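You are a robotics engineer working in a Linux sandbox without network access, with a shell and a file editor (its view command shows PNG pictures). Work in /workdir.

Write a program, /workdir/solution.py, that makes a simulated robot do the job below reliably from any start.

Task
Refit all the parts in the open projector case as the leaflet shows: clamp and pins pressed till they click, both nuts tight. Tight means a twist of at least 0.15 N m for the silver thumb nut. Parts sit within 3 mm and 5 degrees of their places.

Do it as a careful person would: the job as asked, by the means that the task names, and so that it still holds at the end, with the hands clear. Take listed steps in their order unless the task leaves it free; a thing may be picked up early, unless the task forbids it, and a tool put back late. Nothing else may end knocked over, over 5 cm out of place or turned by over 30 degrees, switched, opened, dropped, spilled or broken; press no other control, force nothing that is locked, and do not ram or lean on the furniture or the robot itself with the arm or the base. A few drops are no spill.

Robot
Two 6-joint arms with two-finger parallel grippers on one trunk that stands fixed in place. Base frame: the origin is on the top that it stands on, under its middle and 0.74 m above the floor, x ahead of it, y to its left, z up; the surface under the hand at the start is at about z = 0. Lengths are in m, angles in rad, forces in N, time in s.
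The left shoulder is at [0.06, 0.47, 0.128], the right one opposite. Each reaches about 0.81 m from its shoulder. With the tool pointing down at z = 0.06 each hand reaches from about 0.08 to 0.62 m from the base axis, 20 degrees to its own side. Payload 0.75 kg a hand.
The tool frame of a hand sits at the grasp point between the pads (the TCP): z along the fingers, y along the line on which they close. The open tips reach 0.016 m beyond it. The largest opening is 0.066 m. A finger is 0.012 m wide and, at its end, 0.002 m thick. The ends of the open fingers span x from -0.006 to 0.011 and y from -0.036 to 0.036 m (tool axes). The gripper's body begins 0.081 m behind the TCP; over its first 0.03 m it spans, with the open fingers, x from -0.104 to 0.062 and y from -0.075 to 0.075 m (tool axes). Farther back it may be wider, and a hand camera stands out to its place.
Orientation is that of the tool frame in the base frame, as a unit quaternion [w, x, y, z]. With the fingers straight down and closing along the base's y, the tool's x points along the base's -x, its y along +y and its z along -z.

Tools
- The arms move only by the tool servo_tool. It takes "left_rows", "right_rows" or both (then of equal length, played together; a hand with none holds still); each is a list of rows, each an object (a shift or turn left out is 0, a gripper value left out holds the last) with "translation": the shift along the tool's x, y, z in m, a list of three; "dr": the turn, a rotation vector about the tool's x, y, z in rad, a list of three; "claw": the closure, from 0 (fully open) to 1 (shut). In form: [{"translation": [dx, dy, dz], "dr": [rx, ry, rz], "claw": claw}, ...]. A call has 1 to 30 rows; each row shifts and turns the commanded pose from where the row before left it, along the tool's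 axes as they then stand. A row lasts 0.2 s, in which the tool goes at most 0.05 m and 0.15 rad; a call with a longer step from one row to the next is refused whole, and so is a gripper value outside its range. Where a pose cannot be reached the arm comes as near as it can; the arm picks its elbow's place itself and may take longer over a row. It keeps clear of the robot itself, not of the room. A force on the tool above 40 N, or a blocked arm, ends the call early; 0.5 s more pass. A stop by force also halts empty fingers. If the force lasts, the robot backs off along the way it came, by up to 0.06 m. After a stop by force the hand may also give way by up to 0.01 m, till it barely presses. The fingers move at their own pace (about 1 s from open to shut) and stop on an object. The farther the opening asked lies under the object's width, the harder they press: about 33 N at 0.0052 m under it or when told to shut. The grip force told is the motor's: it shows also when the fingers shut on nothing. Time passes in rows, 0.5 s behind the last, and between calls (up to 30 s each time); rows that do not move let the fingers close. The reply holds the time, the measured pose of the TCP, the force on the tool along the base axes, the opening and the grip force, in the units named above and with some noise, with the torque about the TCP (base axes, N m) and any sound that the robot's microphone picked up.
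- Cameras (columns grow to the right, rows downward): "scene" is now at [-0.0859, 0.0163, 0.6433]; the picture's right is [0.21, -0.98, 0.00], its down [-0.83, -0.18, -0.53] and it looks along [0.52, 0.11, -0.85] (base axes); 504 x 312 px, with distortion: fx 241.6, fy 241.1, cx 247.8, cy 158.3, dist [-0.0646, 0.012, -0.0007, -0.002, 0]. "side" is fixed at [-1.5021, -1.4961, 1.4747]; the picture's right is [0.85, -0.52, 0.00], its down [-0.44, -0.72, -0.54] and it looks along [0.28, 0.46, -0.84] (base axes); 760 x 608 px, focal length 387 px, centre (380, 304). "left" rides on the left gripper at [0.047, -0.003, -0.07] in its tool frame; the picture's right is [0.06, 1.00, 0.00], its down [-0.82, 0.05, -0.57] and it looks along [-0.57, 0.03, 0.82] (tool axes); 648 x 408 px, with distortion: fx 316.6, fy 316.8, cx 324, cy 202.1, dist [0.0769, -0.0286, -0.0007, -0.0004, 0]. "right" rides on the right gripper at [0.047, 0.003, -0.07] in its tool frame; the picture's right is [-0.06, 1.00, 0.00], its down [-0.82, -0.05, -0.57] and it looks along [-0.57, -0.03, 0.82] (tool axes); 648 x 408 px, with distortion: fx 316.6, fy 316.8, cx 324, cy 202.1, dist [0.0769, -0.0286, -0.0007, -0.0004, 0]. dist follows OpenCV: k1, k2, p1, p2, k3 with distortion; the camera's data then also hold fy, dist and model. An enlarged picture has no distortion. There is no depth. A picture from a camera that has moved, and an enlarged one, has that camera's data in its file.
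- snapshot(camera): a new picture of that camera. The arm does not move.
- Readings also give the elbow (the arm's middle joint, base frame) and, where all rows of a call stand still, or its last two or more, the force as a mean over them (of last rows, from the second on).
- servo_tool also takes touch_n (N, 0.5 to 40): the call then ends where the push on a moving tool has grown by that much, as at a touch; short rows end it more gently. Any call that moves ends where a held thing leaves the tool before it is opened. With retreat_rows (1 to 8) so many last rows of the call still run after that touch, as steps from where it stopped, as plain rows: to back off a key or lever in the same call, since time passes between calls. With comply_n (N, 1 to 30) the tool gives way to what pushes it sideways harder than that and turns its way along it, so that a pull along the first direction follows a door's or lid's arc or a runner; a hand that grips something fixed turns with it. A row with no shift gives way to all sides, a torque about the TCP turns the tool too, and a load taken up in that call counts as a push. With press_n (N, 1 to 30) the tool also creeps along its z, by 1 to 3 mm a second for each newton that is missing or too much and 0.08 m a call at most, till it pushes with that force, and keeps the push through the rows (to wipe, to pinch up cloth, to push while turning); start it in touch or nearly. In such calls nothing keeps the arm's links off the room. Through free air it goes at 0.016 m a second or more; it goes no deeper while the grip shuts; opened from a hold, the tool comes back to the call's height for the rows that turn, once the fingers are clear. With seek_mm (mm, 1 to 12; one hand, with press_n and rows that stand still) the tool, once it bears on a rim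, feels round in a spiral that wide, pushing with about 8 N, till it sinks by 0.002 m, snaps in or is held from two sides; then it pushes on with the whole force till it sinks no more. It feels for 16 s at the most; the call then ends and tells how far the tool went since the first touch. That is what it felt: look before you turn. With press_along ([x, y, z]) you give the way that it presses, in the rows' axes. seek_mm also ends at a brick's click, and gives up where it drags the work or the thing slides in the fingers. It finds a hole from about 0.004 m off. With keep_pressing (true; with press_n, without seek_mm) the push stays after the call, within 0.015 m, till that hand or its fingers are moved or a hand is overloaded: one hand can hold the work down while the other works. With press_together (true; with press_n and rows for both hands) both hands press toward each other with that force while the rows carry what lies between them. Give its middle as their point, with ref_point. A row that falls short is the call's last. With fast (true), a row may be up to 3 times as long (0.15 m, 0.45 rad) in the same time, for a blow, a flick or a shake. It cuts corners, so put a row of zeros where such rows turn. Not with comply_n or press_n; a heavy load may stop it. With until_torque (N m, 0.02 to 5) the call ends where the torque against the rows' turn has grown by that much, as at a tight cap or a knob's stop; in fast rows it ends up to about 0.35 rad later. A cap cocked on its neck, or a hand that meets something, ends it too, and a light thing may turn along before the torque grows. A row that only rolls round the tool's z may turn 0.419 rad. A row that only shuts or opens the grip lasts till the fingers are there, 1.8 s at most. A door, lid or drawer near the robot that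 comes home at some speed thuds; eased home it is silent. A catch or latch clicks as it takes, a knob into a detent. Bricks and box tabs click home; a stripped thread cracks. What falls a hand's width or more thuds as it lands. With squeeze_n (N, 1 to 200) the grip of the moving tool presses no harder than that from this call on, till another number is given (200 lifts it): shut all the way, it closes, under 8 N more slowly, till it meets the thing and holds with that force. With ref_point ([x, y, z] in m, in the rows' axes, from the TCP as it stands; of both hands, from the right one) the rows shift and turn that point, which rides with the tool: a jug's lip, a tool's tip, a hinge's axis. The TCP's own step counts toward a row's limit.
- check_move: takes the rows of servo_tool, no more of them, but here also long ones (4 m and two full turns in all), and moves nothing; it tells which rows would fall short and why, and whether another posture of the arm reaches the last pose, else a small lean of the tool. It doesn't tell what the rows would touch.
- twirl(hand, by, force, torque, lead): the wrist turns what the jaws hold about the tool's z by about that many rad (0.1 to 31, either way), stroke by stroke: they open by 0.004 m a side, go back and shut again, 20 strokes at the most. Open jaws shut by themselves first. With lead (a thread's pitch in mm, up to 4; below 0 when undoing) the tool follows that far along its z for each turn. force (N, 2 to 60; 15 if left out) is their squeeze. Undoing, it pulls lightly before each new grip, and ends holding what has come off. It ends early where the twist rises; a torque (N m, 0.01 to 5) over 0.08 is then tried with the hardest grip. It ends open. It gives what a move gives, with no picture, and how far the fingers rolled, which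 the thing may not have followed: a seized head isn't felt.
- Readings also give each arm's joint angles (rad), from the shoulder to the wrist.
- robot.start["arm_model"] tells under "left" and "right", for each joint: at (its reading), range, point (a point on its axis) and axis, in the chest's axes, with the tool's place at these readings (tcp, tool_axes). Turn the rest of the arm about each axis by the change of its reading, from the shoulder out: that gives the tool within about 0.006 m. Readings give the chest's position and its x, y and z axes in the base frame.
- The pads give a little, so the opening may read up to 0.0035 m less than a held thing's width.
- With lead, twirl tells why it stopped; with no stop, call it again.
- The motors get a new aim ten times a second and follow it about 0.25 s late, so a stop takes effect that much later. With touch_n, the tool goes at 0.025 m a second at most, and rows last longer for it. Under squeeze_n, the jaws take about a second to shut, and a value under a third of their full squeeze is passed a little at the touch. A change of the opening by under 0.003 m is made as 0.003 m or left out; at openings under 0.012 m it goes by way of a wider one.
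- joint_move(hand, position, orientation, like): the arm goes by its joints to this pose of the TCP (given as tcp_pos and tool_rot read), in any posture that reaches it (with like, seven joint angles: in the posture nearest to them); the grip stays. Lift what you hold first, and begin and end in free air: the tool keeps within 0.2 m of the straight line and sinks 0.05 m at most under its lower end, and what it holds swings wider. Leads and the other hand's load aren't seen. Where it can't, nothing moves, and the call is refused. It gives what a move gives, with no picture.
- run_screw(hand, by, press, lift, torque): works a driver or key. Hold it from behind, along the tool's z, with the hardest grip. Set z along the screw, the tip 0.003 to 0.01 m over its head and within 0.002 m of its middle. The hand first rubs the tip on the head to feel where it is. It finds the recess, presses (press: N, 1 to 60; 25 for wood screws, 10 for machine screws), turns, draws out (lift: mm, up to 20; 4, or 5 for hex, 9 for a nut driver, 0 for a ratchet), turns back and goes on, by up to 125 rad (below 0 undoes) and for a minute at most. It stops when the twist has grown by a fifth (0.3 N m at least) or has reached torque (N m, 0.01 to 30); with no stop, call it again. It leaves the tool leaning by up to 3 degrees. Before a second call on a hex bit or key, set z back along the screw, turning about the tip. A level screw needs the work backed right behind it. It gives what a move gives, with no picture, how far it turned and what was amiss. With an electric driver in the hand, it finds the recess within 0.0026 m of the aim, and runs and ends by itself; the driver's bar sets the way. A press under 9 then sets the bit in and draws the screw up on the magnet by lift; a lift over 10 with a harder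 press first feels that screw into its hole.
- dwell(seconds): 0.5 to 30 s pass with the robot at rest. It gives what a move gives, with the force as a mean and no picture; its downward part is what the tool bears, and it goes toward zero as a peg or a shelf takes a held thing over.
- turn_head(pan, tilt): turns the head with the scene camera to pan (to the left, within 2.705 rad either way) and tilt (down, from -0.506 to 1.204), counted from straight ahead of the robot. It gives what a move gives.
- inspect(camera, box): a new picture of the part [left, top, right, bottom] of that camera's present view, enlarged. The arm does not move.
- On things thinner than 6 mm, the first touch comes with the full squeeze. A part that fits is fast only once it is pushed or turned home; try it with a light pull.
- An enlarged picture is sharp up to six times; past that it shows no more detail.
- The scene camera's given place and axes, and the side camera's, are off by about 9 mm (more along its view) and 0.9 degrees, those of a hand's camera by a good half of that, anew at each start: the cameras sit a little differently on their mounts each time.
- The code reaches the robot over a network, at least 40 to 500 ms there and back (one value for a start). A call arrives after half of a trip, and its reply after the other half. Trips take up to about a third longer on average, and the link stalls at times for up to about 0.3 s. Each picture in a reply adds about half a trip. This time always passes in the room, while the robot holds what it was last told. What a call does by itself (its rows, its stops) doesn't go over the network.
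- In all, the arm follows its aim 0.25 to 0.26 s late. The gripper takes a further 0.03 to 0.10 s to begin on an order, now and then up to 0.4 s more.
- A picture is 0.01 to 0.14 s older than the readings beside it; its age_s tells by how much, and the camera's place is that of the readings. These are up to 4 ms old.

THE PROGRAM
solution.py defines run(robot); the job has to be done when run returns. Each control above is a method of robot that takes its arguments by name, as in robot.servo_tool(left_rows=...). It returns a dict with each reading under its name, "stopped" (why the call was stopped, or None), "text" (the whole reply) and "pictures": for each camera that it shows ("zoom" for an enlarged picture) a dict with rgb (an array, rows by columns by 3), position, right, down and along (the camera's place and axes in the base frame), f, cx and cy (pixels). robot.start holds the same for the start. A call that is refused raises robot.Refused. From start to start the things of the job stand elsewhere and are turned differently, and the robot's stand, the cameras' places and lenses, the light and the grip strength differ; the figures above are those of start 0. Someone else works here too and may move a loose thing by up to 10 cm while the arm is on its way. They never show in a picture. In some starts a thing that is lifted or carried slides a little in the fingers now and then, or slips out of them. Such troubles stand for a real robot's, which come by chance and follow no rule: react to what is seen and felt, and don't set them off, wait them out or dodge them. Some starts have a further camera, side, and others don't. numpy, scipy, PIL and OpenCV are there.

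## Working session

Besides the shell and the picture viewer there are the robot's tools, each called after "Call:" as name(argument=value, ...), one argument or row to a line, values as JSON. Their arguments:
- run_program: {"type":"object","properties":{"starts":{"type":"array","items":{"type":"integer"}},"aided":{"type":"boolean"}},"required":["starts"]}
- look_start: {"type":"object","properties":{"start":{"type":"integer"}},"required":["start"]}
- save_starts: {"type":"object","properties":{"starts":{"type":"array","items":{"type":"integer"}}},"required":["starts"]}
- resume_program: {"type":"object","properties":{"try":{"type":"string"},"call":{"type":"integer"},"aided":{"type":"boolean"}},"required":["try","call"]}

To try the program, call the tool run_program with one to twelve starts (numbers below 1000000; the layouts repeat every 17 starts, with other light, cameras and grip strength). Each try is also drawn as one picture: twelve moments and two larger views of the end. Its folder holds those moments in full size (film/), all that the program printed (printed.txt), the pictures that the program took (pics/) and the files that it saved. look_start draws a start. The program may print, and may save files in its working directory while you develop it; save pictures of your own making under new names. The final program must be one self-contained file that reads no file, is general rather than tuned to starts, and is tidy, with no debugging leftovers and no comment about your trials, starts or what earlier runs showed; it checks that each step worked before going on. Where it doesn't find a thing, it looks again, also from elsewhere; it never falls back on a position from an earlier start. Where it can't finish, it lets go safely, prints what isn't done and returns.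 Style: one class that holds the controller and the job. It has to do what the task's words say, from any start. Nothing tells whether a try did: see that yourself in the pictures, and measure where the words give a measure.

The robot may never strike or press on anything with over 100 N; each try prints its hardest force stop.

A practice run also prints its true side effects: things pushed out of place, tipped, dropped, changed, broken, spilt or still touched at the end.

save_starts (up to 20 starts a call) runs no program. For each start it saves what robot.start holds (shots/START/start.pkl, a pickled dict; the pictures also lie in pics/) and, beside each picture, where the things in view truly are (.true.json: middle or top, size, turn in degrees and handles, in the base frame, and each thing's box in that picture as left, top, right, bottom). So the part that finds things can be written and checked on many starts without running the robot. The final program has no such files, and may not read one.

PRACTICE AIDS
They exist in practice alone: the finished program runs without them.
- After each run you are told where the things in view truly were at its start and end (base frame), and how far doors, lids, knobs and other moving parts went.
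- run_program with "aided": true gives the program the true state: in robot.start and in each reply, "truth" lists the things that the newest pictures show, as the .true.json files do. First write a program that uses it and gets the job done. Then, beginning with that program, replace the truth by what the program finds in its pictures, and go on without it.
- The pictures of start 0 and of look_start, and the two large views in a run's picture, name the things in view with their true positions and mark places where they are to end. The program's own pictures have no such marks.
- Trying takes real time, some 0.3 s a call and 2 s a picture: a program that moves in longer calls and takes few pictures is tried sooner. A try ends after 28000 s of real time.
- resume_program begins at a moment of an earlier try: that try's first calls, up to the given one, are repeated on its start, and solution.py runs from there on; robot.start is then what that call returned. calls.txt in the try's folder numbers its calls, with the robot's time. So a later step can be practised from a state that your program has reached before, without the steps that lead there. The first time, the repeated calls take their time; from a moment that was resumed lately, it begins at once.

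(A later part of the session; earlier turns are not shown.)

View /workdir/v/m0.png

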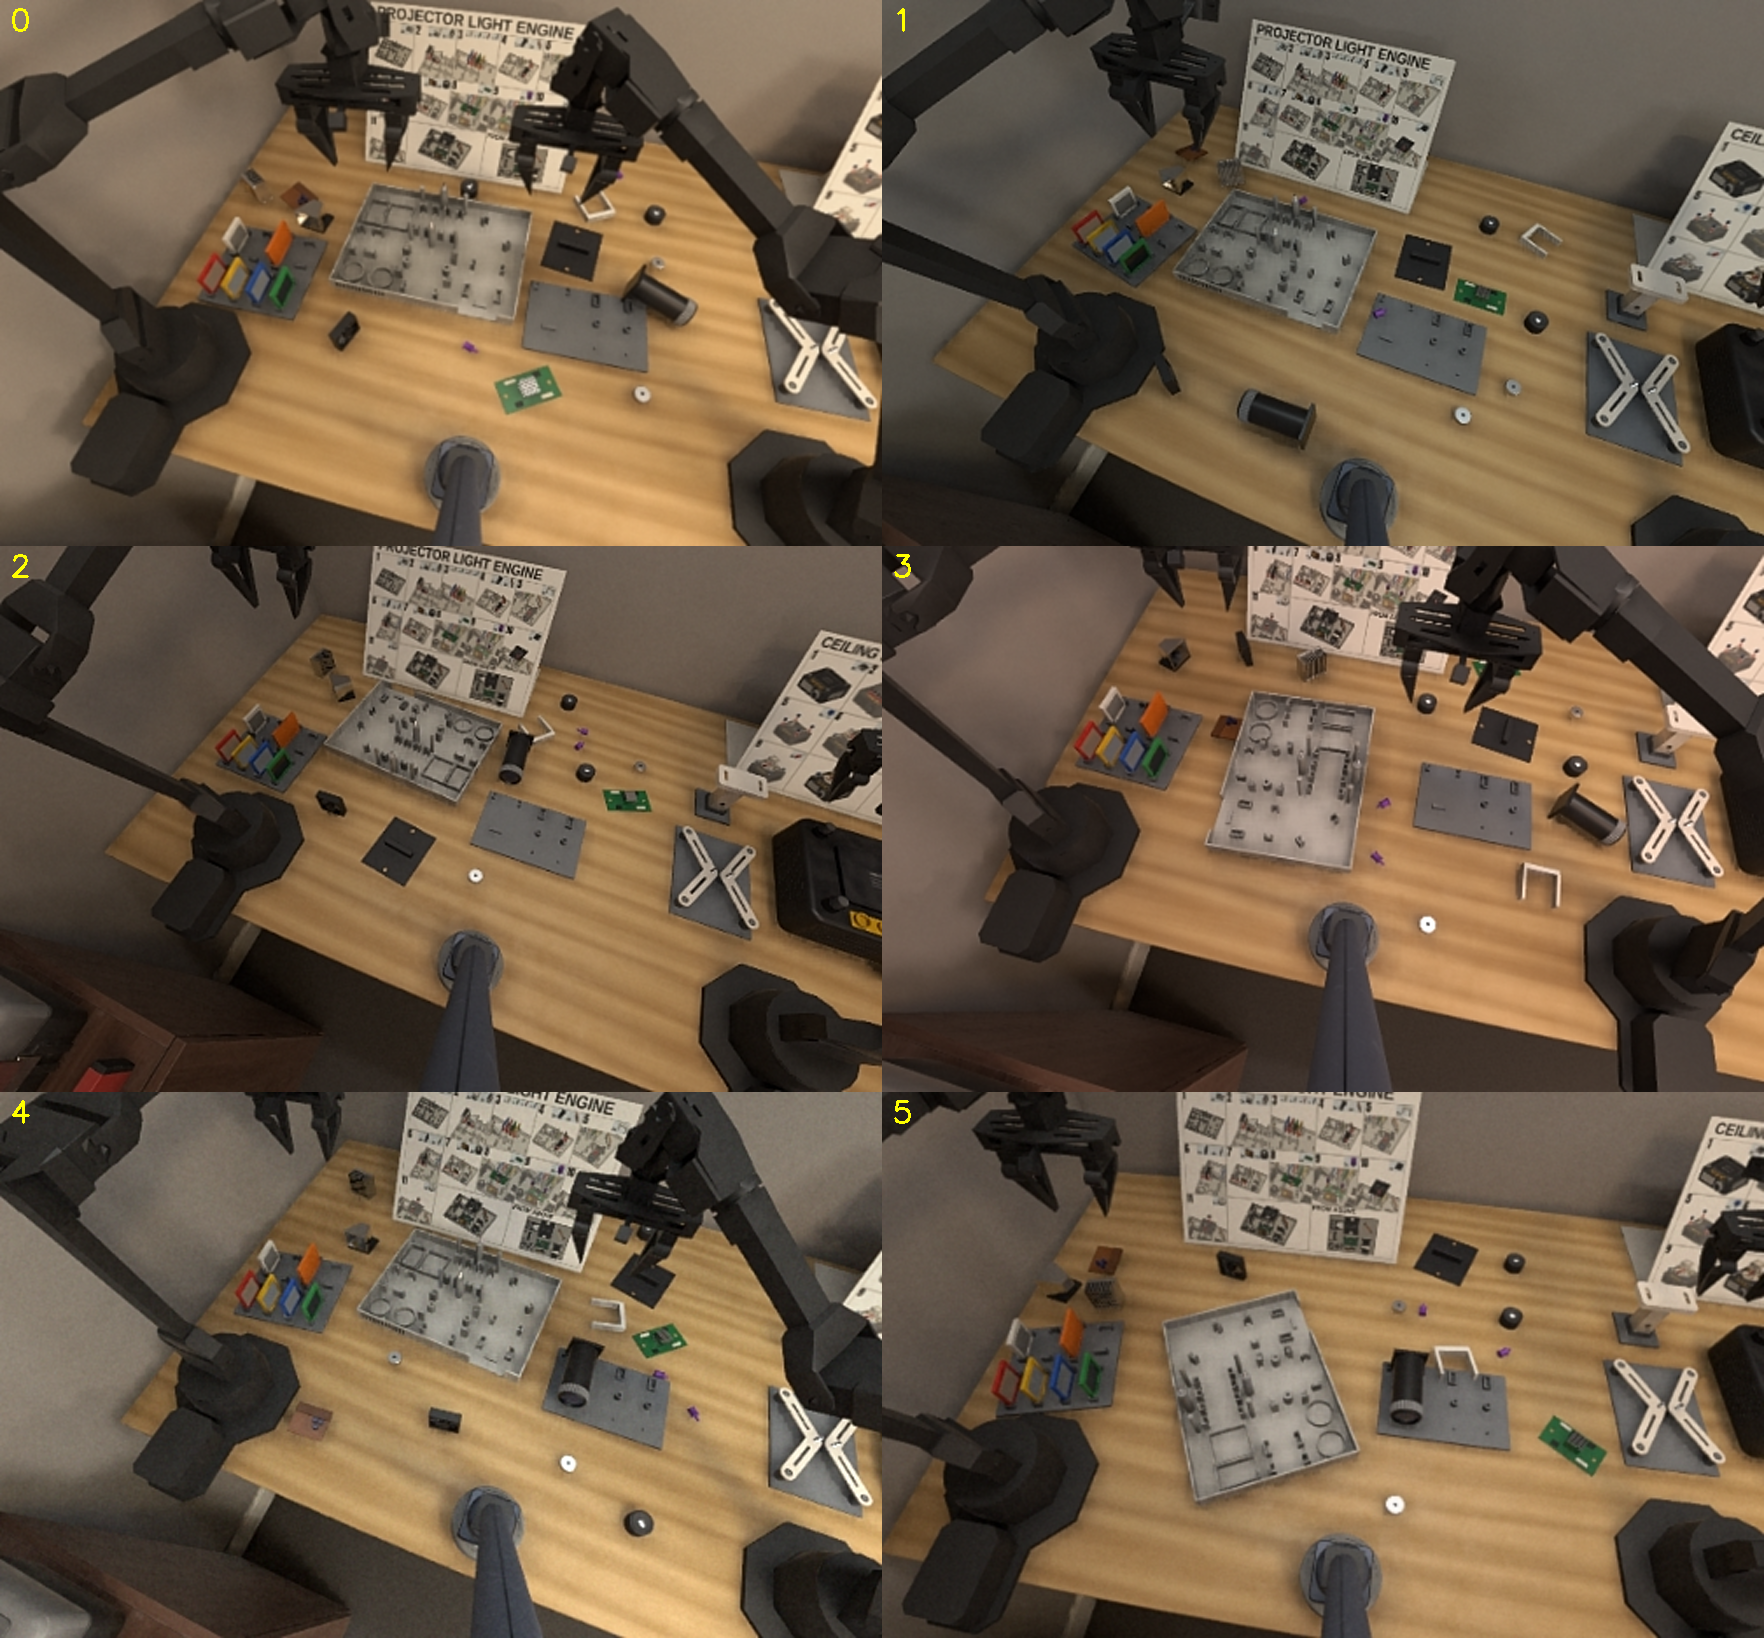

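View /workdir/v/m1.png

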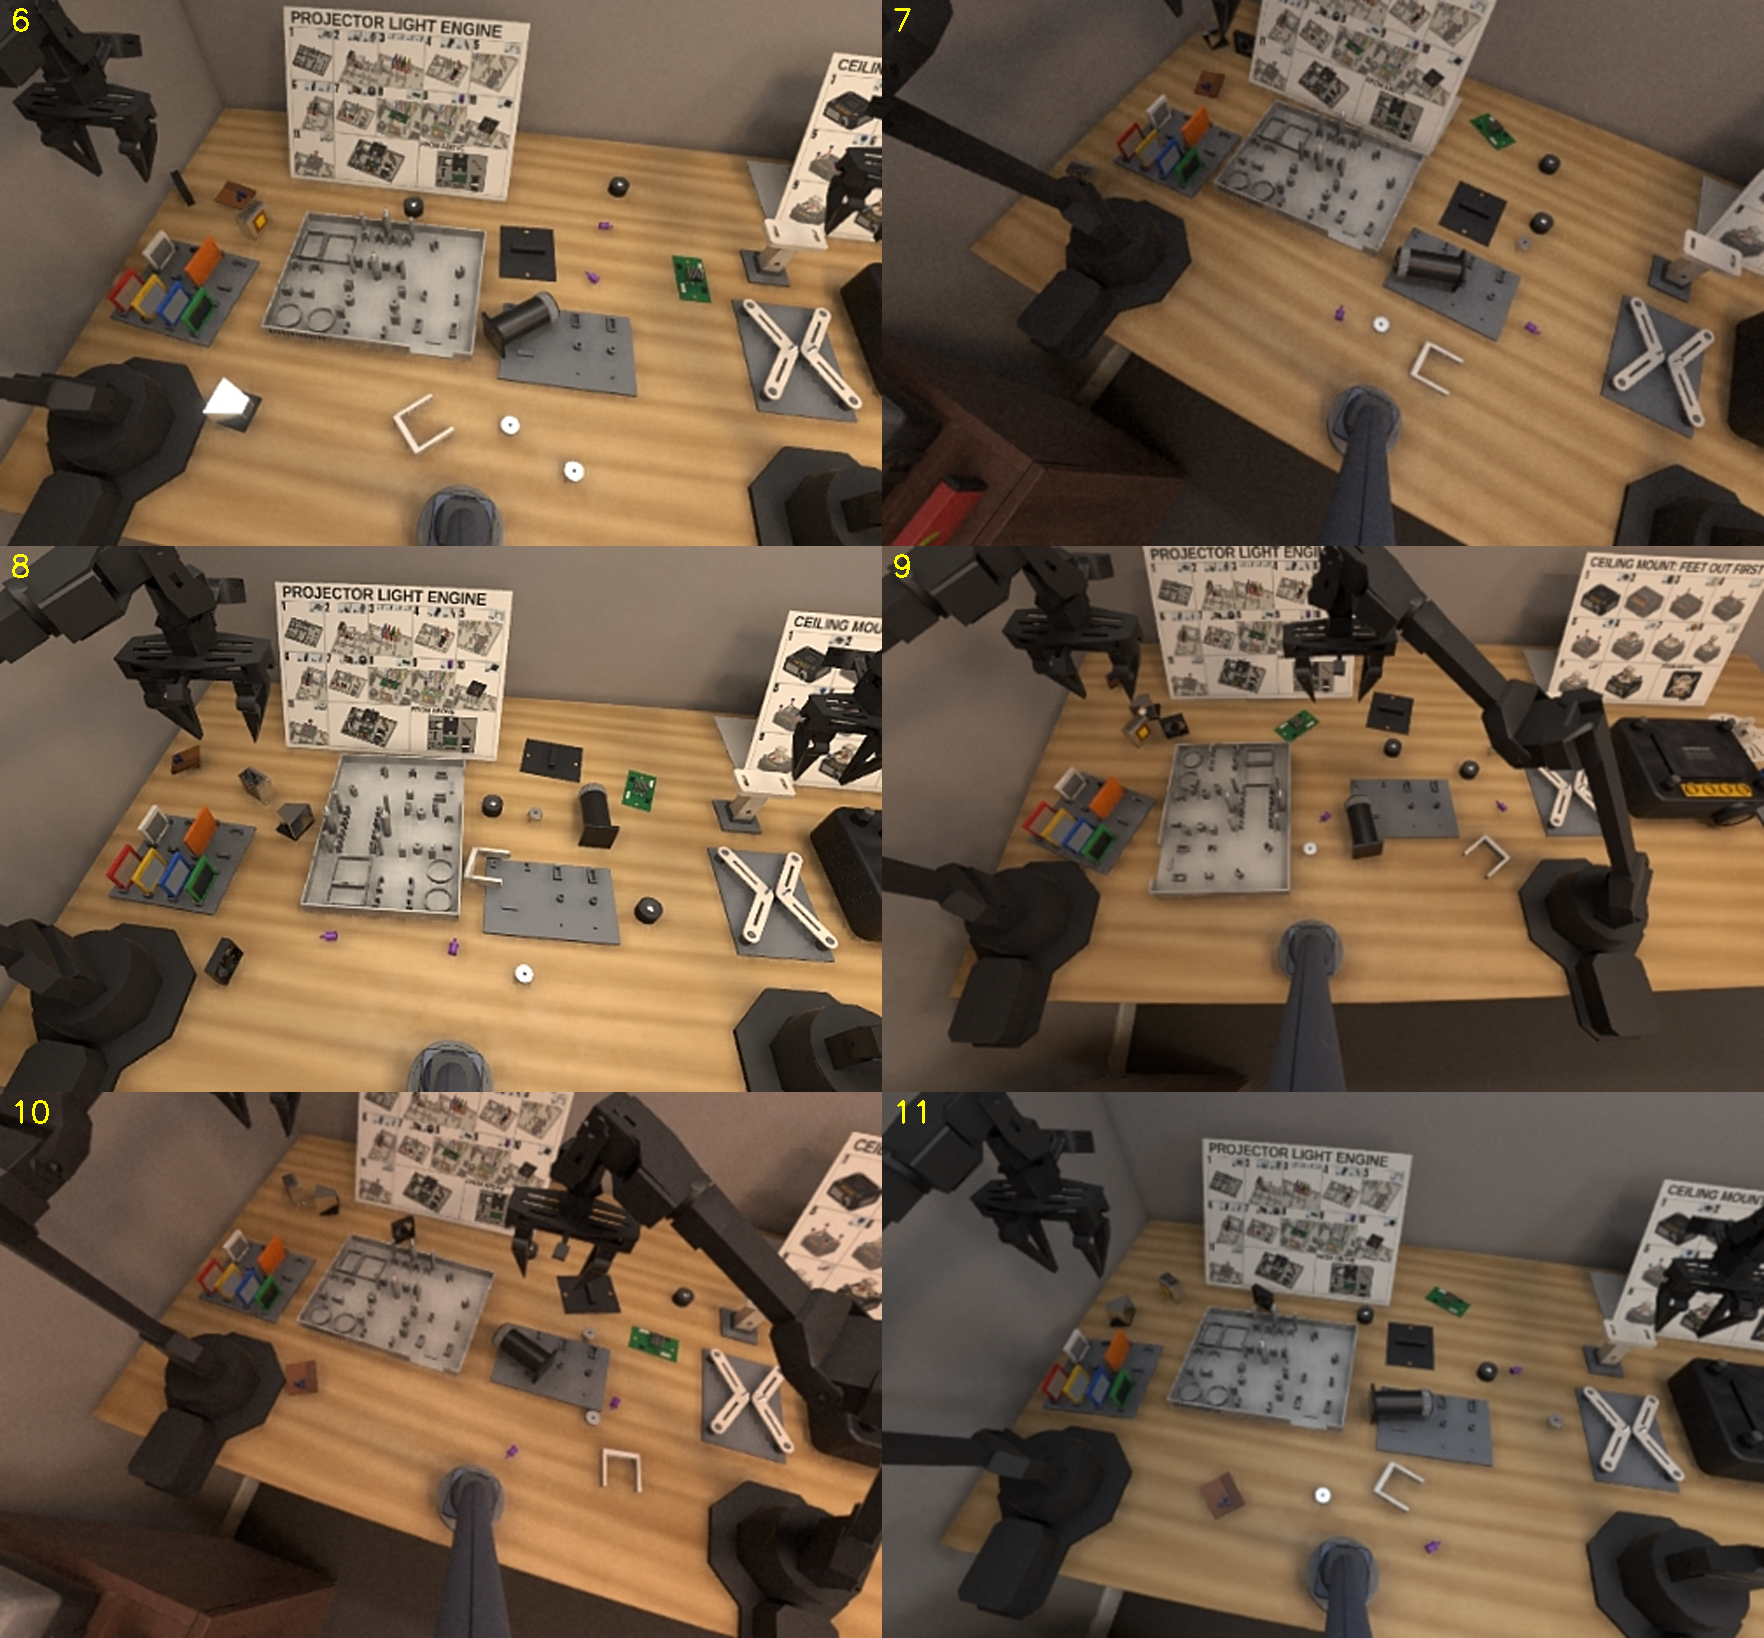

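View /workdir/v/m2.png

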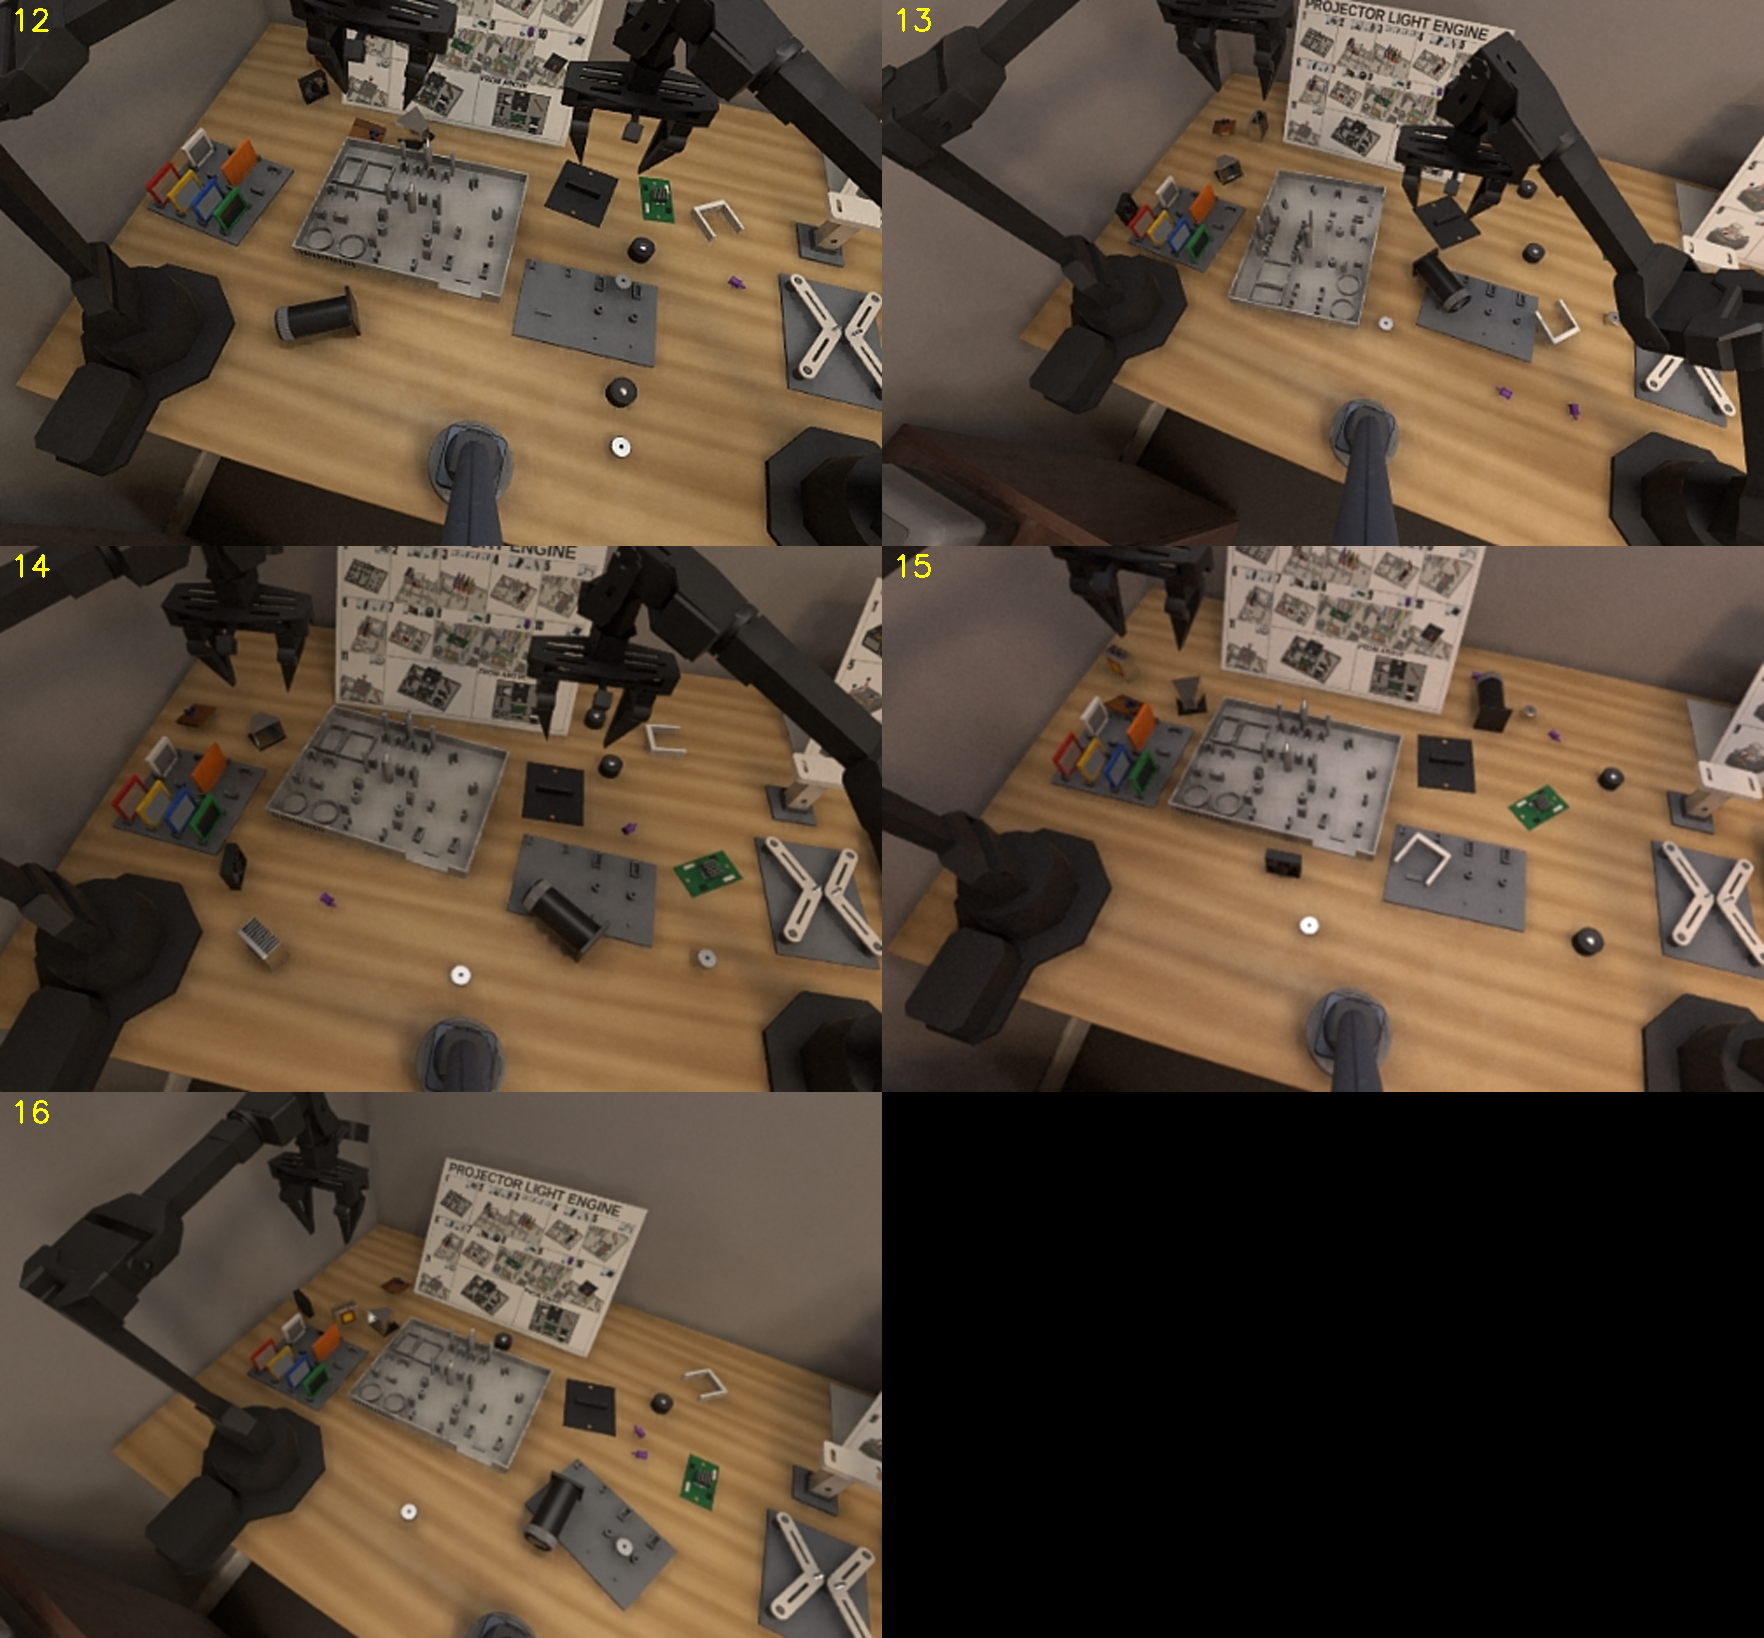

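```bash
cd /workdir; python3 -c "
import json,pickle,os
from collections import defaultdict
T=defaultdict(list)
for s in range(17):
    seen={}
    for c in ['scene','right','left','side']:
        p=f'shots/{s}/pics/000_{c}.true.json'
        if not os.path.exists(p): continue
        d=json.load(open(p))
        for t in d['things']:
            seen[(t['name'],tuple(t['centre']))]=t
    for k,t in seen.items(): T[t['name']].append((s,t))
for n,l in T.items():
    print(n,l[0][1]['size'], set(k for s,t in l for k in t))
    print('  '+' | '.join(f\"{s}:{t['centre'][0]:.2f},{t['centre'][1]:.2f},{t['centre'][2]:.3f} y{t['yaw']:.0f} t{t['tilt']}\" for s,t in l))
"
```

```text
open projector case [0.32, 0.236, 0.076] {'foot_top_z', 'size', 'name', 'centre', 'yaw', 'tilt', 'box'}
  0:0.37,0.12,0.038 y-91 t0 | 1:0.35,0.27,0.038 y-90 t0 | 2:0.41,0.27,0.038 y83 t0 | 3:0.26,0.13,0.038 y-177 t0 | 4:0.37,0.17,0.038 y-95 t0 | 5:0.26,0.17,0.038 y26 t0 | 6:0.35,0.17,0.038 y-90 t0 | 7:0.37,0.26,0.038 y-88 t0 | 8:0.38,0.13,0.038 y2 t0 | 9:0.26,0.16,0.038 y-179 t0 | 10:0.32,0.23,0.038 y-92 t0 | 11:0.35,0.19,0.038 y-90 t0 | 12:0.35,0.17,0.038 y-90 t0 | 13:0.31,0.20,0.038 y8 t0 | 14:0.39,0.17,0.038 y-99 t0 | 15:0.36,0.18,0.038 y-90 t0 | 16:0.36,0.26,0.038 y-88 t0
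blue fresnel lens [0.006, 0.058, 0.052] {'foot_top_z', 'size', 'name', 'centre', 'yaw', 'tilt', 'box'}
  0:0.21,0.40,0.034 y-89 t0 | 1:0.24,0.55,0.034 y-102 t0 | 2:0.22,0.53,0.034 y-93 t0 | 3:0.23,0.42,0.034 y-94 t0 | 4:0.24,0.46,0.034 y-83 t0 | 5:0.22,0.46,0.034 y-76 t0 | 6:0.24,0.47,0.034 y-98 t0 | 7:0.25,0.51,0.034 y-89 t0 | 8:0.24,0.45,0.034 y-93 t0 | 9:0.20,0.42,0.034 y-112 t0 | 10:0.25,0.51,0.034 y-93 t0 | 11:0.23,0.48,0.034 y-87 t0 | 12:0.27,0.49,0.034 y-99 t0 | 13:0.21,0.44,0.034 y-92 t0 | 14:0.26,0.46,0.034 y-95 t0 | 15:0.28,0.44,0.034 y-90 t0 | 16:0.23,0.53,0.034 y-89 t0
red heat glass [0.006, 0.058, 0.052] {'foot_top_z', 'size', 'name', 'centre', 'yaw', 'tilt', 'box'}
  0:0.21,0.48,0.034 y-89 t0 | 1:0.26,0.63,0.034 y-102 t0 | 2:0.23,0.62,0.034 y-93 t0 | 3:0.23,0.51,0.034 y-94 t0 | 4:0.23,0.55,0.034 y-83 t0 | 5:0.19,0.55,0.034 y-76 t0 | 6:0.26,0.56,0.034 y-98 t0 | 7:0.24,0.60,0.034 y-89 t0 | 8:0.24,0.54,0.034 y-93 t0 | 9:0.23,0.50,0.034 y-112 t0 | 10:0.25,0.60,0.034 y-93 t0 | 11:0.23,0.57,0.034 y-87 t0 | 12:0.28,0.58,0.034 y-99 t0 | 13:0.22,0.53,0.034 y-92 t0 | 14:0.27,0.55,0.034 y-95 t0 | 15:0.28,0.53,0.034 y-90 t0 | 16:0.23,0.61,0.034 y-89 t0
green picture panel [0.006, 0.058, 0.052] {'foot_top_z', 'size', 'name', 'centre', 'yaw', 'tilt', 'box'}
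  0:0.21,0.35,0.034 y-89 t0 | 1:0.23,0.51,0.034 y-102 t0 | 2:0.22,0.49,0.034 y-93 t0 | 3:0.23,0.38,0.034 y-94 t0 | 4:0.25,0.42,0.034 y-83 t0 | 5:0.23,0.42,0.034 y-76 t0 | 6:0.24,0.43,0.034 y-98 t0 | 7:0.25,0.47,0.034 y-89 t0 | 8:0.23,0.40,0.034 y-93 t0 | 9:0.18,0.38,0.034 y-112 t0 | 10:0.25,0.47,0.034 y-93 t0 | 11:0.23,0.43,0.034 y-87 t0 | 12:0.27,0.45,0.034 y-99 t0 | 13:0.21,0.40,0.034 y-92 t0 | 14:0.26,0.42,0.034 y-95 t0 | 15:0.28,0.39,0.034 y-90 t0 | 16:0.23,0.48,0.034 y-89 t0
yellow fresnel lens [0.006, 0.058, 0.052] {'foot_top_z', 'size', 'name', 'centre', 'yaw', 'tilt', 'box'}
  0:0.21,0.44,0.034 y-89 t0 | 1:0.25,0.59,0.034 y-102 t0 | 2:0.23,0.58,0.034 y-93 t0 | 3:0.23,0.47,0.034 y-94 t0 | 4:0.24,0.50,0.034 y-83 t0 | 5:0.20,0.51,0.034 y-76 t0 | 6:0.25,0.52,0.034 y-98 t0 | 7:0.25,0.56,0.034 y-89 t0 | 8:0.24,0.49,0.034 y-93 t0 | 9:0.22,0.46,0.034 y-112 t0 | 10:0.25,0.56,0.034 y-93 t0 | 11:0.23,0.52,0.034 y-87 t0 | 12:0.28,0.53,0.034 y-99 t0 | 13:0.22,0.48,0.034 y-92 t0 | 14:0.27,0.51,0.034 y-95 t0 | 15:0.28,0.48,0.034 y-90 t0 | 16:0.23,0.57,0.034 y-89 t0
orange folding mirror [0.006, 0.072, 0.052] {'foot_top_z', 'size', 'name', 'centre', 'yaw', 'tilt', 'box'}
  0:0.30,0.40,0.034 y-89 t0 | 1:0.32,0.53,0.034 y-102 t0 | 2:0.31,0.53,0.034 y-93 t0 | 3:0.31,0.42,0.034 y-94 t0 | 4:0.33,0.47,0.034 y-83 t0 | 5:0.30,0.48,0.034 y-75 t0 | 6:0.33,0.46,0.034 y-98 t0 | 7:0.33,0.52,0.034 y-89 t0 | 8:0.32,0.44,0.034 y-93 t0 | 9:0.28,0.38,0.034 y-112 t0 | 10:0.33,0.51,0.034 y-93 t0 | 11:0.32,0.48,0.034 y-87 t0 | 12:0.36,0.48,0.034 y-99 t0 | 13:0.30,0.44,0.034 y-92 t0 | 14:0.35,0.46,0.034 y-95 t0 | 15:0.37,0.44,0.034 y-90 t0 | 16:0.31,0.53,0.034 y-89 t0
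white air filter [0.008, 0.052, 0.05] {'foot_top_z', 'size', 'name', 'centre', 'yaw', 'tilt', 'box'}
  0:0.30,0.48,0.033 y-89 t0 | 1:0.34,0.62,0.033 y-102 t0 | 2:0.31,0.62,0.033 y-93 t0 | 3:0.32,0.50,0.033 y-94 t0 | 4:0.32,0.56,0.033 y-83 t0 | 5:0.28,0.57,0.033 y-76 t0 | 6:0.34,0.55,0.033 y-98 t0 | 7:0.33,0.60,0.033 y-89 t0 | 8:0.33,0.53,0.033 y-93 t0 | 9:0.31,0.47,0.033 y-112 t0 | 10:0.34,0.60,0.033 y-93 t0 | 11:0.31,0.57,0.033 y-87 t0 | 12:0.37,0.56,0.033 y-99 t0 | 13:0.30,0.53,0.033 y-92 t0 | 14:0.36,0.54,0.033 y-95 t0 | 15:0.37,0.53,0.033 y-90 t0 | 16:0.31,0.62,0.033 y-89 t0
cooling fan [0.015, 0.05, 0.05] {'foot_top_z', 'size', 'name', 'centre', 'yaw', 'tilt', 'box'}
  0:0.17,0.23,0.025 y71 t0 | 1:0.06,0.33,0.025 y-39 t0 | 2:0.18,0.35,0.025 y-179 t0 | 3:0.52,0.31,0.025 y-54 t0 | 4:0.12,0.11,0.025 y7 t0 | 5:0.50,0.26,0.025 y-14 t0 | 6:0.50,0.58,0.025 y-48 t0 | 7:0.60,0.58,0.025 y-178 t0 | 8:0.12,0.32,0.025 y82 t0 | 9:0.47,0.29,0.025 y-159 t0 | 10:0.49,0.28,0.025 y48 t0 | 11:0.51,0.24,0.025 y151 t0 | 12:0.58,0.44,0.025 y54 t0 | 13:0.24,0.59,0.025 y-71 t0 | 14:0.19,0.35,0.025 y-79 t0 | 15:0.20,0.14,0.025 y4 t0 | 16:0.39,0.66,0.025 y163 t0
brown power board [0.022, 0.058, 0.052] {'foot_top_z', 'size', 'name', 'centre', 'yaw', 'tilt', 'box'}
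  0:0.43,0.42,0.010 y64 t90 | 1:0.56,0.59,0.010 y165 t90 | 2:0.10,0.61,0.010 y77 t90 | 3:0.33,0.28,0.010 y-179 t90 | 4:0.05,0.32,0.010 y97 t90 | 5:0.49,0.52,0.010 y-2 t90 | 6:0.50,0.49,0.010 y84 t90 | 7:0.47,0.59,0.010 y14 t90 | 8:0.51,0.57,0.010 y-66 t90 | 9:0.64,0.47,0.010 y-62 t90 | 10:0.11,0.34,0.010 y27 t90 | 11:0.09,0.20,0.010 y40 t90 | 12:0.50,0.31,0.010 y92 t90 | 13:0.55,0.53,0.010 y-156 t90 | 14:0.48,0.55,0.010 y-103 t90 | 15:0.42,0.51,0.014 y169 t65 | 16:0.56,0.52,0.010 y179 t90
finned lamp block [0.03, 0.052, 0.05] {'foot_top_z', 'size', 'name', 'centre', 'yaw', 'tilt', 'box'}
  0:0.43,0.51,0.025 y147 t0 | 1:0.52,0.46,0.025 y33 t0 | 2:0.55,0.58,0.025 y79 t0 | 3:0.51,0.16,0.025 y44 t0 | 4:0.60,0.49,0.025 y-12 t0 | 5:0.40,0.47,0.025 y12 t0 | 6:0.44,0.42,0.025 y-106 t0 | 7:0.14,0.63,0.025 y11 t0 | 8:0.44,0.39,0.025 y-29 t0 | 9:0.46,0.36,0.025 y-120 t0 | 10:0.54,0.57,0.025 y-43 t0 | 11:0.51,0.45,0.025 y148 t0 | 12:0.66,0.45,0.025 y173 t0 | 13:0.56,0.44,0.025 y95 t0 | 14:0.09,0.27,0.025 y150 t0 | 15:0.51,0.55,0.025 y161 t0 | 16:0.41,0.56,0.025 y-120 t0
light funnel [0.044, 0.052, 0.048] {'foot_top_z', 'size', 'name', 'centre', 'yaw', 'tilt', 'box'}
  0:0.39,0.37,0.024 y173 t0 | 1:0.46,0.56,0.024 y168 t0 | 2:0.49,0.49,0.024 y134 t0 | 3:0.48,0.45,0.024 y-109 t0 | 4:0.45,0.42,0.024 y176 t0 | 5:0.42,0.57,0.024 y77 t0 | 6:0.11,0.32,0.024 y82 t0 | 7:0.60,0.67,0.024 y149 t0 | 8:0.38,0.30,0.024 y-114 t0 | 9:0.53,0.37,0.024 y-174 t0 | 10:0.53,0.48,0.024 y112 t0 | 11:0.43,0.54,0.024 y-79 t0 | 12:0.52,0.22,0.024 y63 t0 | 13:0.42,0.45,0.024 y-124 t0 | 14:0.46,0.41,0.024 y-130 t0 | 15:0.47,0.40,0.024 y28 t0 | 16:0.44,0.48,0.024 y163 t0
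lens barrel [0.054, 0.105, 0.054] {'foot_top_z', 'size', 'name', 'centre', 'yaw', 'tilt', 'box'}
  0:0.34,-0.27,0.027 y-19 t16 | 1:0.06,0.15,0.024 y-179 t3 | 2:0.42,0.04,0.024 y-87 t3 | 3:0.28,-0.37,0.024 y-25 t3 | 4:0.28,-0.07,0.035 y-90 t0 | 5:0.28,-0.07,0.035 y-90 t0 | 6:0.29,-0.06,0.035 y36 t12 | 7:0.27,0.01,0.035 y-162 t0 | 8:0.44,-0.21,0.024 y90 t3 | 9:0.22,-0.09,0.029 y98 t4 | 10:0.27,-0.02,0.032 y154 t4 | 11:0.29,-0.07,0.029 y10 t0 | 12:0.13,0.25,0.024 y-153 t3 | 13:0.29,-0.05,0.033 y-40 t12 | 14:0.20,-0.10,0.030 y144 t9 | 15:0.61,-0.12,0.024 y96 t3 | 16:0.21,0.01,0.031 y-95 t11
optics cover [0.096, 0.114, 0.019] {'foot_top_z', 'size', 'name', 'centre', 'yaw', 'tilt', 'box'}
  0:0.43,-0.12,0.010 y-98 t0 | 1:0.45,0.01,0.010 y-88 t0 | 2:0.15,0.19,0.010 y80 t0 | 3:0.44,-0.23,0.010 y170 t0 | 4:0.56,-0.16,0.010 y72 t0 | 5:0.60,-0.14,0.010 y-111 t0 | 6:0.45,-0.06,0.010 y93 t0 | 7:0.43,-0.02,0.010 y-91 t0 | 8:0.59,-0.15,0.010 y-9 t0 | 9:0.53,-0.18,0.010 y-104 t0 | 10:0.46,-0.12,0.010 y19 t0 | 11:0.45,-0.08,0.010 y-89 t0 | 12:0.48,-0.08,0.010 y-101 t0 | 13:0.46,-0.03,0.010 y135 t0 | 14:0.43,-0.09,0.010 y-90 t0 | 15:0.46,-0.06,0.010 y-81 t0 | 16:0.46,0.02,0.010 y105 t0
green main board [0.092, 0.052, 0.018] {'foot_top_z', 'size', 'name', 'centre', 'yaw', 'tilt', 'box'}
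  0:0.15,-0.07,0.009 y121 t0 | 1:0.41,-0.11,0.009 y-90 t0 | 2:0.42,-0.20,0.009 y110 t0 | 3:0.61,-0.21,0.009 y-67 t0 | 4:0.43,-0.20,0.009 y130 t0 | 5:0.23,-0.33,0.009 y-125 t0 | 6:0.44,-0.34,0.009 y-179 t0 | 7:0.65,0.01,0.009 y57 t0 | 8:0.52,-0.31,0.009 y163 t0 | 9:0.49,0.03,0.009 y133 t0 | 10:0.38,-0.26,0.009 y86 t0 | 11:0.59,-0.16,0.009 y-120 t0 | 12:0.50,-0.21,0.009 y-173 t0 | 13:0.53,-0.37,0.009 y11 t0 | 14:0.32,-0.32,0.009 y-61 t0 | 15:0.41,-0.22,0.009 y-45 t0 | 16:0.40,-0.20,0.009 y179 t0
round speaker [0.036, 0.036, 0.024] {'foot_top_z', 'size', 'name', 'centre', 'yaw', 'tilt', 'box'}
  0:0.53,0.09,0.012 y-126 t0 | 0:0.55,-0.27,0.012 y105 t0 | 1:0.58,-0.10,0.012 y61 t0 | 1:0.38,-0.21,0.012 y-20 t0 | 2:0.65,-0.03,0.012 y-156 t0 | 2:0.46,-0.11,0.012 y-80 t0 | 3:0.47,-0.07,0.012 y-171 t0 | 3:0.39,-0.36,0.012 y9 t0 | 4:0.08,-0.21,0.012 y-135 t0 | 4:0.70,-0.14,0.012 y127 t0 | 5:0.46,-0.25,0.012 y22 t0 | 5:0.60,-0.27,0.012 y-61 t0 | 6:0.52,0.15,0.012 y-115 t0 | 6:0.63,-0.23,0.012 y-17 t0 | 7:0.61,-0.11,0.012 y-159 t0 | 7:0.46,-0.14,0.012 y-14 t0 | 8:0.45,-0.04,0.012 y4 t0 | 8:0.27,-0.28,0.012 y43 t0 | 9:0.36,-0.33,0.012 y29 t0 | 9:0.42,-0.17,0.012 y-179 t0 | 10:0.53,0.01,0.012 y177 t0 | 10:0.51,-0.31,0.012 y-38 t0 | 11:0.40,-0.23,0.012 y23 t0 | 11:0.51,0.02,0.012 y-117 t0 | 12:0.38,-0.18,0.012 y-93 t0 | 12:0.14,-0.17,0.012 y77 t0 | 13:0.60,-0.18,0.012 y-90 t0 | 13:0.43,-0.21,0.012 y-71 t0 | 14:0.49,-0.18,0.012 y-48 t0 | 14:0.60,-0.15,0.012 y-143 t0 | 15:0.50,-0.34,0.012 y175 t0 | 15:0.20,-0.29,0.012 y131 t0 | 16:0.52,-0.10,0.012 y-81 t0 | 16:0.52,0.23,0.012 y89 t0
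```

```bash
cd /workdir; cat > solution.py <<'E'
import numpy as np, pickle, time
from PIL import Image
def run(robot):
    r=robot.inspect(camera='scene',box=[155,0,310,120])
    print(r['text']); print({k:v for k,v in r['pictures']['zoom'].items() if k!='rgb'}, r['pictures']['zoom']['rgb'].shape)
    print(r.keys())
    for box in ([160,10,235,60],[230,10,305,60],[160,45,235,95],[230,50,305,100],[160,70,235,120],[225,70,300,120]):
        r=robot.inspect(camera='scene',box=box)
        print({k:v for k,v in r['pictures']['zoom'].items() if k!='rgb'}, r['pictures']['zoom']['rgb'].shape, r['time_s'])
    r=robot.inspect(camera='scene',box=[140,110,290,215])
    r=robot.servo_tool(left_rows=[{'translation':[0,0,-0.01]}])
    print(r['text']); print(r.keys(), r['pictures'].keys())
E
```

```text
(no output)
```

Call:
run_program(
  starts=[6],
  aided=true,
)

```text
start 6: the program crashed; ended at 1 s after 2 calls; force stops 0; side effects: none; picture: runs/002_start6/film.png
truly, at the start (base frame, m): open projector case middle [0.35, 0.17, 0.038], turned -90.0 degrees; blue fresnel lens middle [0.245, 0.473, 0.034], turned -98.0 degrees; red heat glass middle [0.257, 0.56, 0.034], turned -98.0 degrees; green picture panel middle [0.239, 0.43, 0.034], turned -98.0 degrees; yellow fresnel lens middle [0.251, 0.517, 0.034], turned -98.0 degrees; orange folding mirror middle [0.33, 0.462, 0.034], turned -98.0 degrees; white air filter middle [0.342, 0.549, 0.033], turned -98.0 degrees; cooling fan middle [0.496, 0.585, 0.025], turned -48.0 degrees; brown power board middle [0.504, 0.486, 0.01], turned 84.0 degrees; finned lamp block middle [0.438, 0.418, 0.025], turned -106.0 degrees; light funnel middle [0.109, 0.324, 0.024], turned 82.0 degrees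; lens barrel middle [0.294, -0.057, 0.035], turned 36.0 degrees; optics cover middle [0.451, -0.064, 0.01], turned 93.0 degrees; green main board middle [0.436, -0.343, 0.009], turned -179.0 degrees; round speaker middle [0.519, 0.146, 0.012], turned -115.0 degrees; round speaker middle [0.628, -0.232, 0.012], turned -17.0 degrees
truly, at the end (base frame, m): open projector case middle [0.35, 0.17, 0.038], turned -90.0 degrees; blue fresnel lens middle [0.245, 0.473, 0.034], turned -98.0 degrees; red heat glass middle [0.257, 0.56, 0.034], turned -98.0 degrees; green picture panel middle [0.239, 0.43, 0.034], turned -98.0 degrees; yellow fresnel lens middle [0.251, 0.517, 0.034], turned -98.0 degrees; orange folding mirror middle [0.33, 0.462, 0.034], turned -98.0 degrees; white air filter middle [0.342, 0.549, 0.033], turned -98.0 degrees; cooling fan middle [0.496, 0.585, 0.025], turned -48.0 degrees; brown power board middle [0.504, 0.486, 0.01], turned 84.0 degrees; finned lamp block middle [0.438, 0.418, 0.025], turned -106.0 degrees; light funnel middle [0.109, 0.324, 0.024], turned 82.0 degrees; lens barrel middle [0.294, -0.057, 0.035], turned 36.0 degrees; optics cover middle [0.451, -0.064, 0.01], turned 93.0 degrees; green main board middle [0.436, -0.343, 0.009], turned -179.0 degrees; round speaker middle [0.519, 0.146, 0.012], turned -115.0 degrees; round speaker middle [0.628, -0.232, 0.012], turned -17.0 degrees
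2.52 times; it has an f, cx and cy of its own
{'position': array([-0.0806,  0.0115,  0.6481]), 'right': array([ 0.1438, -0.9896,  0.    ]), 'down': array([-0.8041, -0.1169, -0.5828]), 'along': array([ 0.5768,  0.0838, -0.8126]), 'f': 686.9, 'cx': 291.0, 'cy': 409.0, 'age_s': 0.028} (313, 504, 3)
dict_keys(['stopped', 'text', '2.52 times; it has an f, cx and cy of its own', 'truth', 'pictures'])
Traceback (most recent call last):
  File "solution.py", line 9, in run
    print({k:v for k,v in r['pictures']['zoom'].items() if k!='rgb'}, r['pictures']['zoom']['rgb'].shape, r['time_s'])
                                                                                                          ~^^^^^^^^^^
KeyError: 'time_s'
```

```bash
cd /workdir; sed -i "s/, r\['time_s'\])/)/" solution.py; ls -R runs/002_start6 | head -40; cat runs/002_start6/calls.txt
```

```text
runs/002_start6:
calls.txt
film
film.png
pics
printed.txt
solution.py

runs/002_start6/film:
00_0s.png
01_0s.png
02_0s.png
03_0s.png
04_0s.png
05_0s.png
06_1s.png
07_1s.png
08_1s.png
09_1s.png
10_1s.png
11_1s.png

runs/002_start6/pics:
000_left.json
000_left.png
000_right.json
000_right.png
000_scene.json
000_scene.png
000_side.json
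000_side.png
001_zoom.json
001_zoom.png
002_zoom.json
002_zoom.png
1 0.2 s inspect
2 0.5 s inspect
```

Call:
run_program(
  starts=[6],
  aided=true,
)

```text
start 6: the program ran to its end; ended at 4 s after 9 calls; force stops 0; side effects: none; picture: runs/003_start6/film.png
truly, at the start (base frame, m): open projector case middle [0.35, 0.17, 0.038], turned -90.0 degrees; blue fresnel lens middle [0.245, 0.473, 0.034], turned -98.0 degrees; red heat glass middle [0.257, 0.56, 0.034], turned -98.0 degrees; green picture panel middle [0.239, 0.43, 0.034], turned -98.0 degrees; yellow fresnel lens middle [0.251, 0.517, 0.034], turned -98.0 degrees; orange folding mirror middle [0.33, 0.462, 0.034], turned -98.0 degrees; white air filter middle [0.342, 0.549, 0.033], turned -98.0 degrees; cooling fan middle [0.496, 0.585, 0.025], turned -48.0 degrees; brown power board middle [0.504, 0.486, 0.01], turned 84.0 degrees; finned lamp block middle [0.438, 0.418, 0.025], turned -106.0 degrees; light funnel middle [0.109, 0.324, 0.024], turned 82.0 degrees; lens barrel middle [0.294, -0.057, 0.035], turned 36.0 degrees; optics cover middle [0.451, -0.064, 0.01], turned 93.0 degrees; green main board middle [0.436, -0.343, 0.009], turned -179.0 degrees; round speaker middle [0.519, 0.146, 0.012], turned -115.0 degrees; round speaker middle [0.628, -0.232, 0.012], turned -17.0 degrees
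truly, at the end (base frame, m): open projector case middle [0.35, 0.17, 0.038], turned -90.0 degrees; blue fresnel lens middle [0.245, 0.473, 0.034], turned -98.0 degrees; red heat glass middle [0.257, 0.56, 0.034], turned -98.0 degrees; green picture panel middle [0.239, 0.43, 0.034], turned -98.0 degrees; yellow fresnel lens middle [0.251, 0.517, 0.034], turned -98.0 degrees; orange folding mirror middle [0.33, 0.462, 0.034], turned -98.0 degrees; white air filter middle [0.342, 0.549, 0.033], turned -98.0 degrees; cooling fan middle [0.496, 0.585, 0.025], turned -48.0 degrees; brown power board middle [0.504, 0.486, 0.01], turned 84.0 degrees; finned lamp block middle [0.438, 0.418, 0.025], turned -106.0 degrees; light funnel middle [0.109, 0.324, 0.024], turned 82.0 degrees; lens barrel middle [0.294, -0.057, 0.035], turned 36.0 degrees; optics cover middle [0.451, -0.064, 0.01], turned 93.0 degrees; green main board middle [0.436, -0.343, 0.009], turned -179.0 degrees; round speaker middle [0.519, 0.146, 0.012], turned -115.0 degrees; round speaker middle [0.628, -0.232, 0.012], turned -17.0 degrees
81]), 'right': array([ 0.1438, -0.9896,  0.    ]), 'down': array([-0.8041, -0.1169, -0.5828]), 'along': array([ 0.5768,  0.0838, -0.8126]), 'f': 1623.9, 'cx': 131.0, 'cy': 902.6, 'age_s': 0.042} (313, 504, 3)
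{'position': array([-0.0806,  0.0115,  0.6481]), 'right': array([ 0.1438, -0.9896,  0.    ]), 'down': array([-0.8041, -0.1169, -0.5828]), 'along': array([ 0.5768,  0.0838, -0.8126]), 'f': 1654.4, 'cx': 560.2, 'cy': 697.8, 'age_s': 0.051} (313, 504, 3)
{'position': array([-0.0806,  0.0115,  0.6481]), 'right': array([ 0.1438, -0.9896,  0.    ]), 'down': array([-0.8041, -0.1169, -0.5828]), 'along': array([ 0.5768,  0.0838, -0.8126]), 'f': 1663.0, 'cx': 129.7, 'cy': 669.1, 'age_s': 0.047} (313, 504, 3)
{'position': array([-0.0806,  0.0115,  0.6481]), 'right': array([ 0.1438, -0.9896,  0.    ]), 'down': array([-0.8041, -0.1169, -0.5828]), 'along': array([ 0.5768,  0.0838, -0.8126]), 'f': 1671.6, 'cx': 562.6, 'cy': 547.4, 'age_s': 0.046} (313, 504, 3)
{'position': array([-0.0806,  0.0115,  0.6481]), 'right': array([ 0.1438, -0.9896,  0.    ]), 'down': array([-0.8041, -0.1169, -0.5828]), 'along': array([ 0.5768,  0.0838, -0.8126]), 'f': 1677.4, 'cx': 160.0, 'cy': 548.2, 'age_s': 0.045} (313, 504, 3)
time_s: 3.6
left_tcp_pos: [0.3201, 0.4804, 0.256]
left_tool_rot: [-0.005, 0.0, 1.0, 0.001]
left_ft_force: [-3.9, 0.0, -3.1]
left_moment: [0.0, -0.16, -0.02]
left_finger_gap: 0.0659
left_gripper_force: 0.1
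left_joint angles: [-0.038, -0.316, 0.0, 1.806, -0.002, 1.662, -0.04]
left_elbow: [0.023, 0.4689, 0.4322]
right_tcp_pos: [0.3955, -0.47, 0.2033]
right_tool_rot: [-0.006, -0.002, 1.0, -0.001]
right_ft_force: [0.9, -0.1, 0.8]
right_moment: [-0.05, 0.08, -0.03]
right_finger_gap: 0.0659
right_gripper_force: 0.0
right_joint angles: [0.0, -0.066, 0.0, 1.731, -0.002, 1.491, -0.003]
right_elbow: [0.1, -0.4699, 0.4311]
left joints allow a turn about the tool's z of: [2.967, -2.967]
chest position: [0.0, -0.0001, 0.1281]
chest axes: [[1.0, 0.0, 0.0], [0.0, 1.0, 0.0], [0.0, 0.0, 1.0]]
head pan, tilt: [0.145, 0.948]
dict_keys(['stopped', 'text', 'time_s', 'left_tcp_pos', 'left_tool_rot', 'left_ft_force', 'left_moment', 'left_finger_gap', 'left_gripper_force', 'left_joint angles', 'left_elbow', 'right_tcp_pos', 'right_tool_rot', 'right_ft_force', 'right_moment', 'right_finger_gap', 'right_gripper_force', 'right_joint angles', 'right_elbow', "left joints allow a turn about the tool's z of", 'chest position', 'chest axes', 'head pan, tilt', 'truth', 'pictures']) dict_keys([])
```

```bash
cd /workdir; python3 -c "
import cv2,numpy as np
ims=[cv2.imread(f'runs/003_start6/pics/00{i}_zoom.png') for i in range(1,9)]
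ims=[cv2.resize(i,None,fx=1.7,fy=1.7,interpolation=cv2.INTER_CUBIC) for i in ims]
cv2.imwrite('v/a.png',np.vstack([np.hstack(ims[i:i+2]) for i in (1,3,5)]))
"
```

```text
(no output)
```

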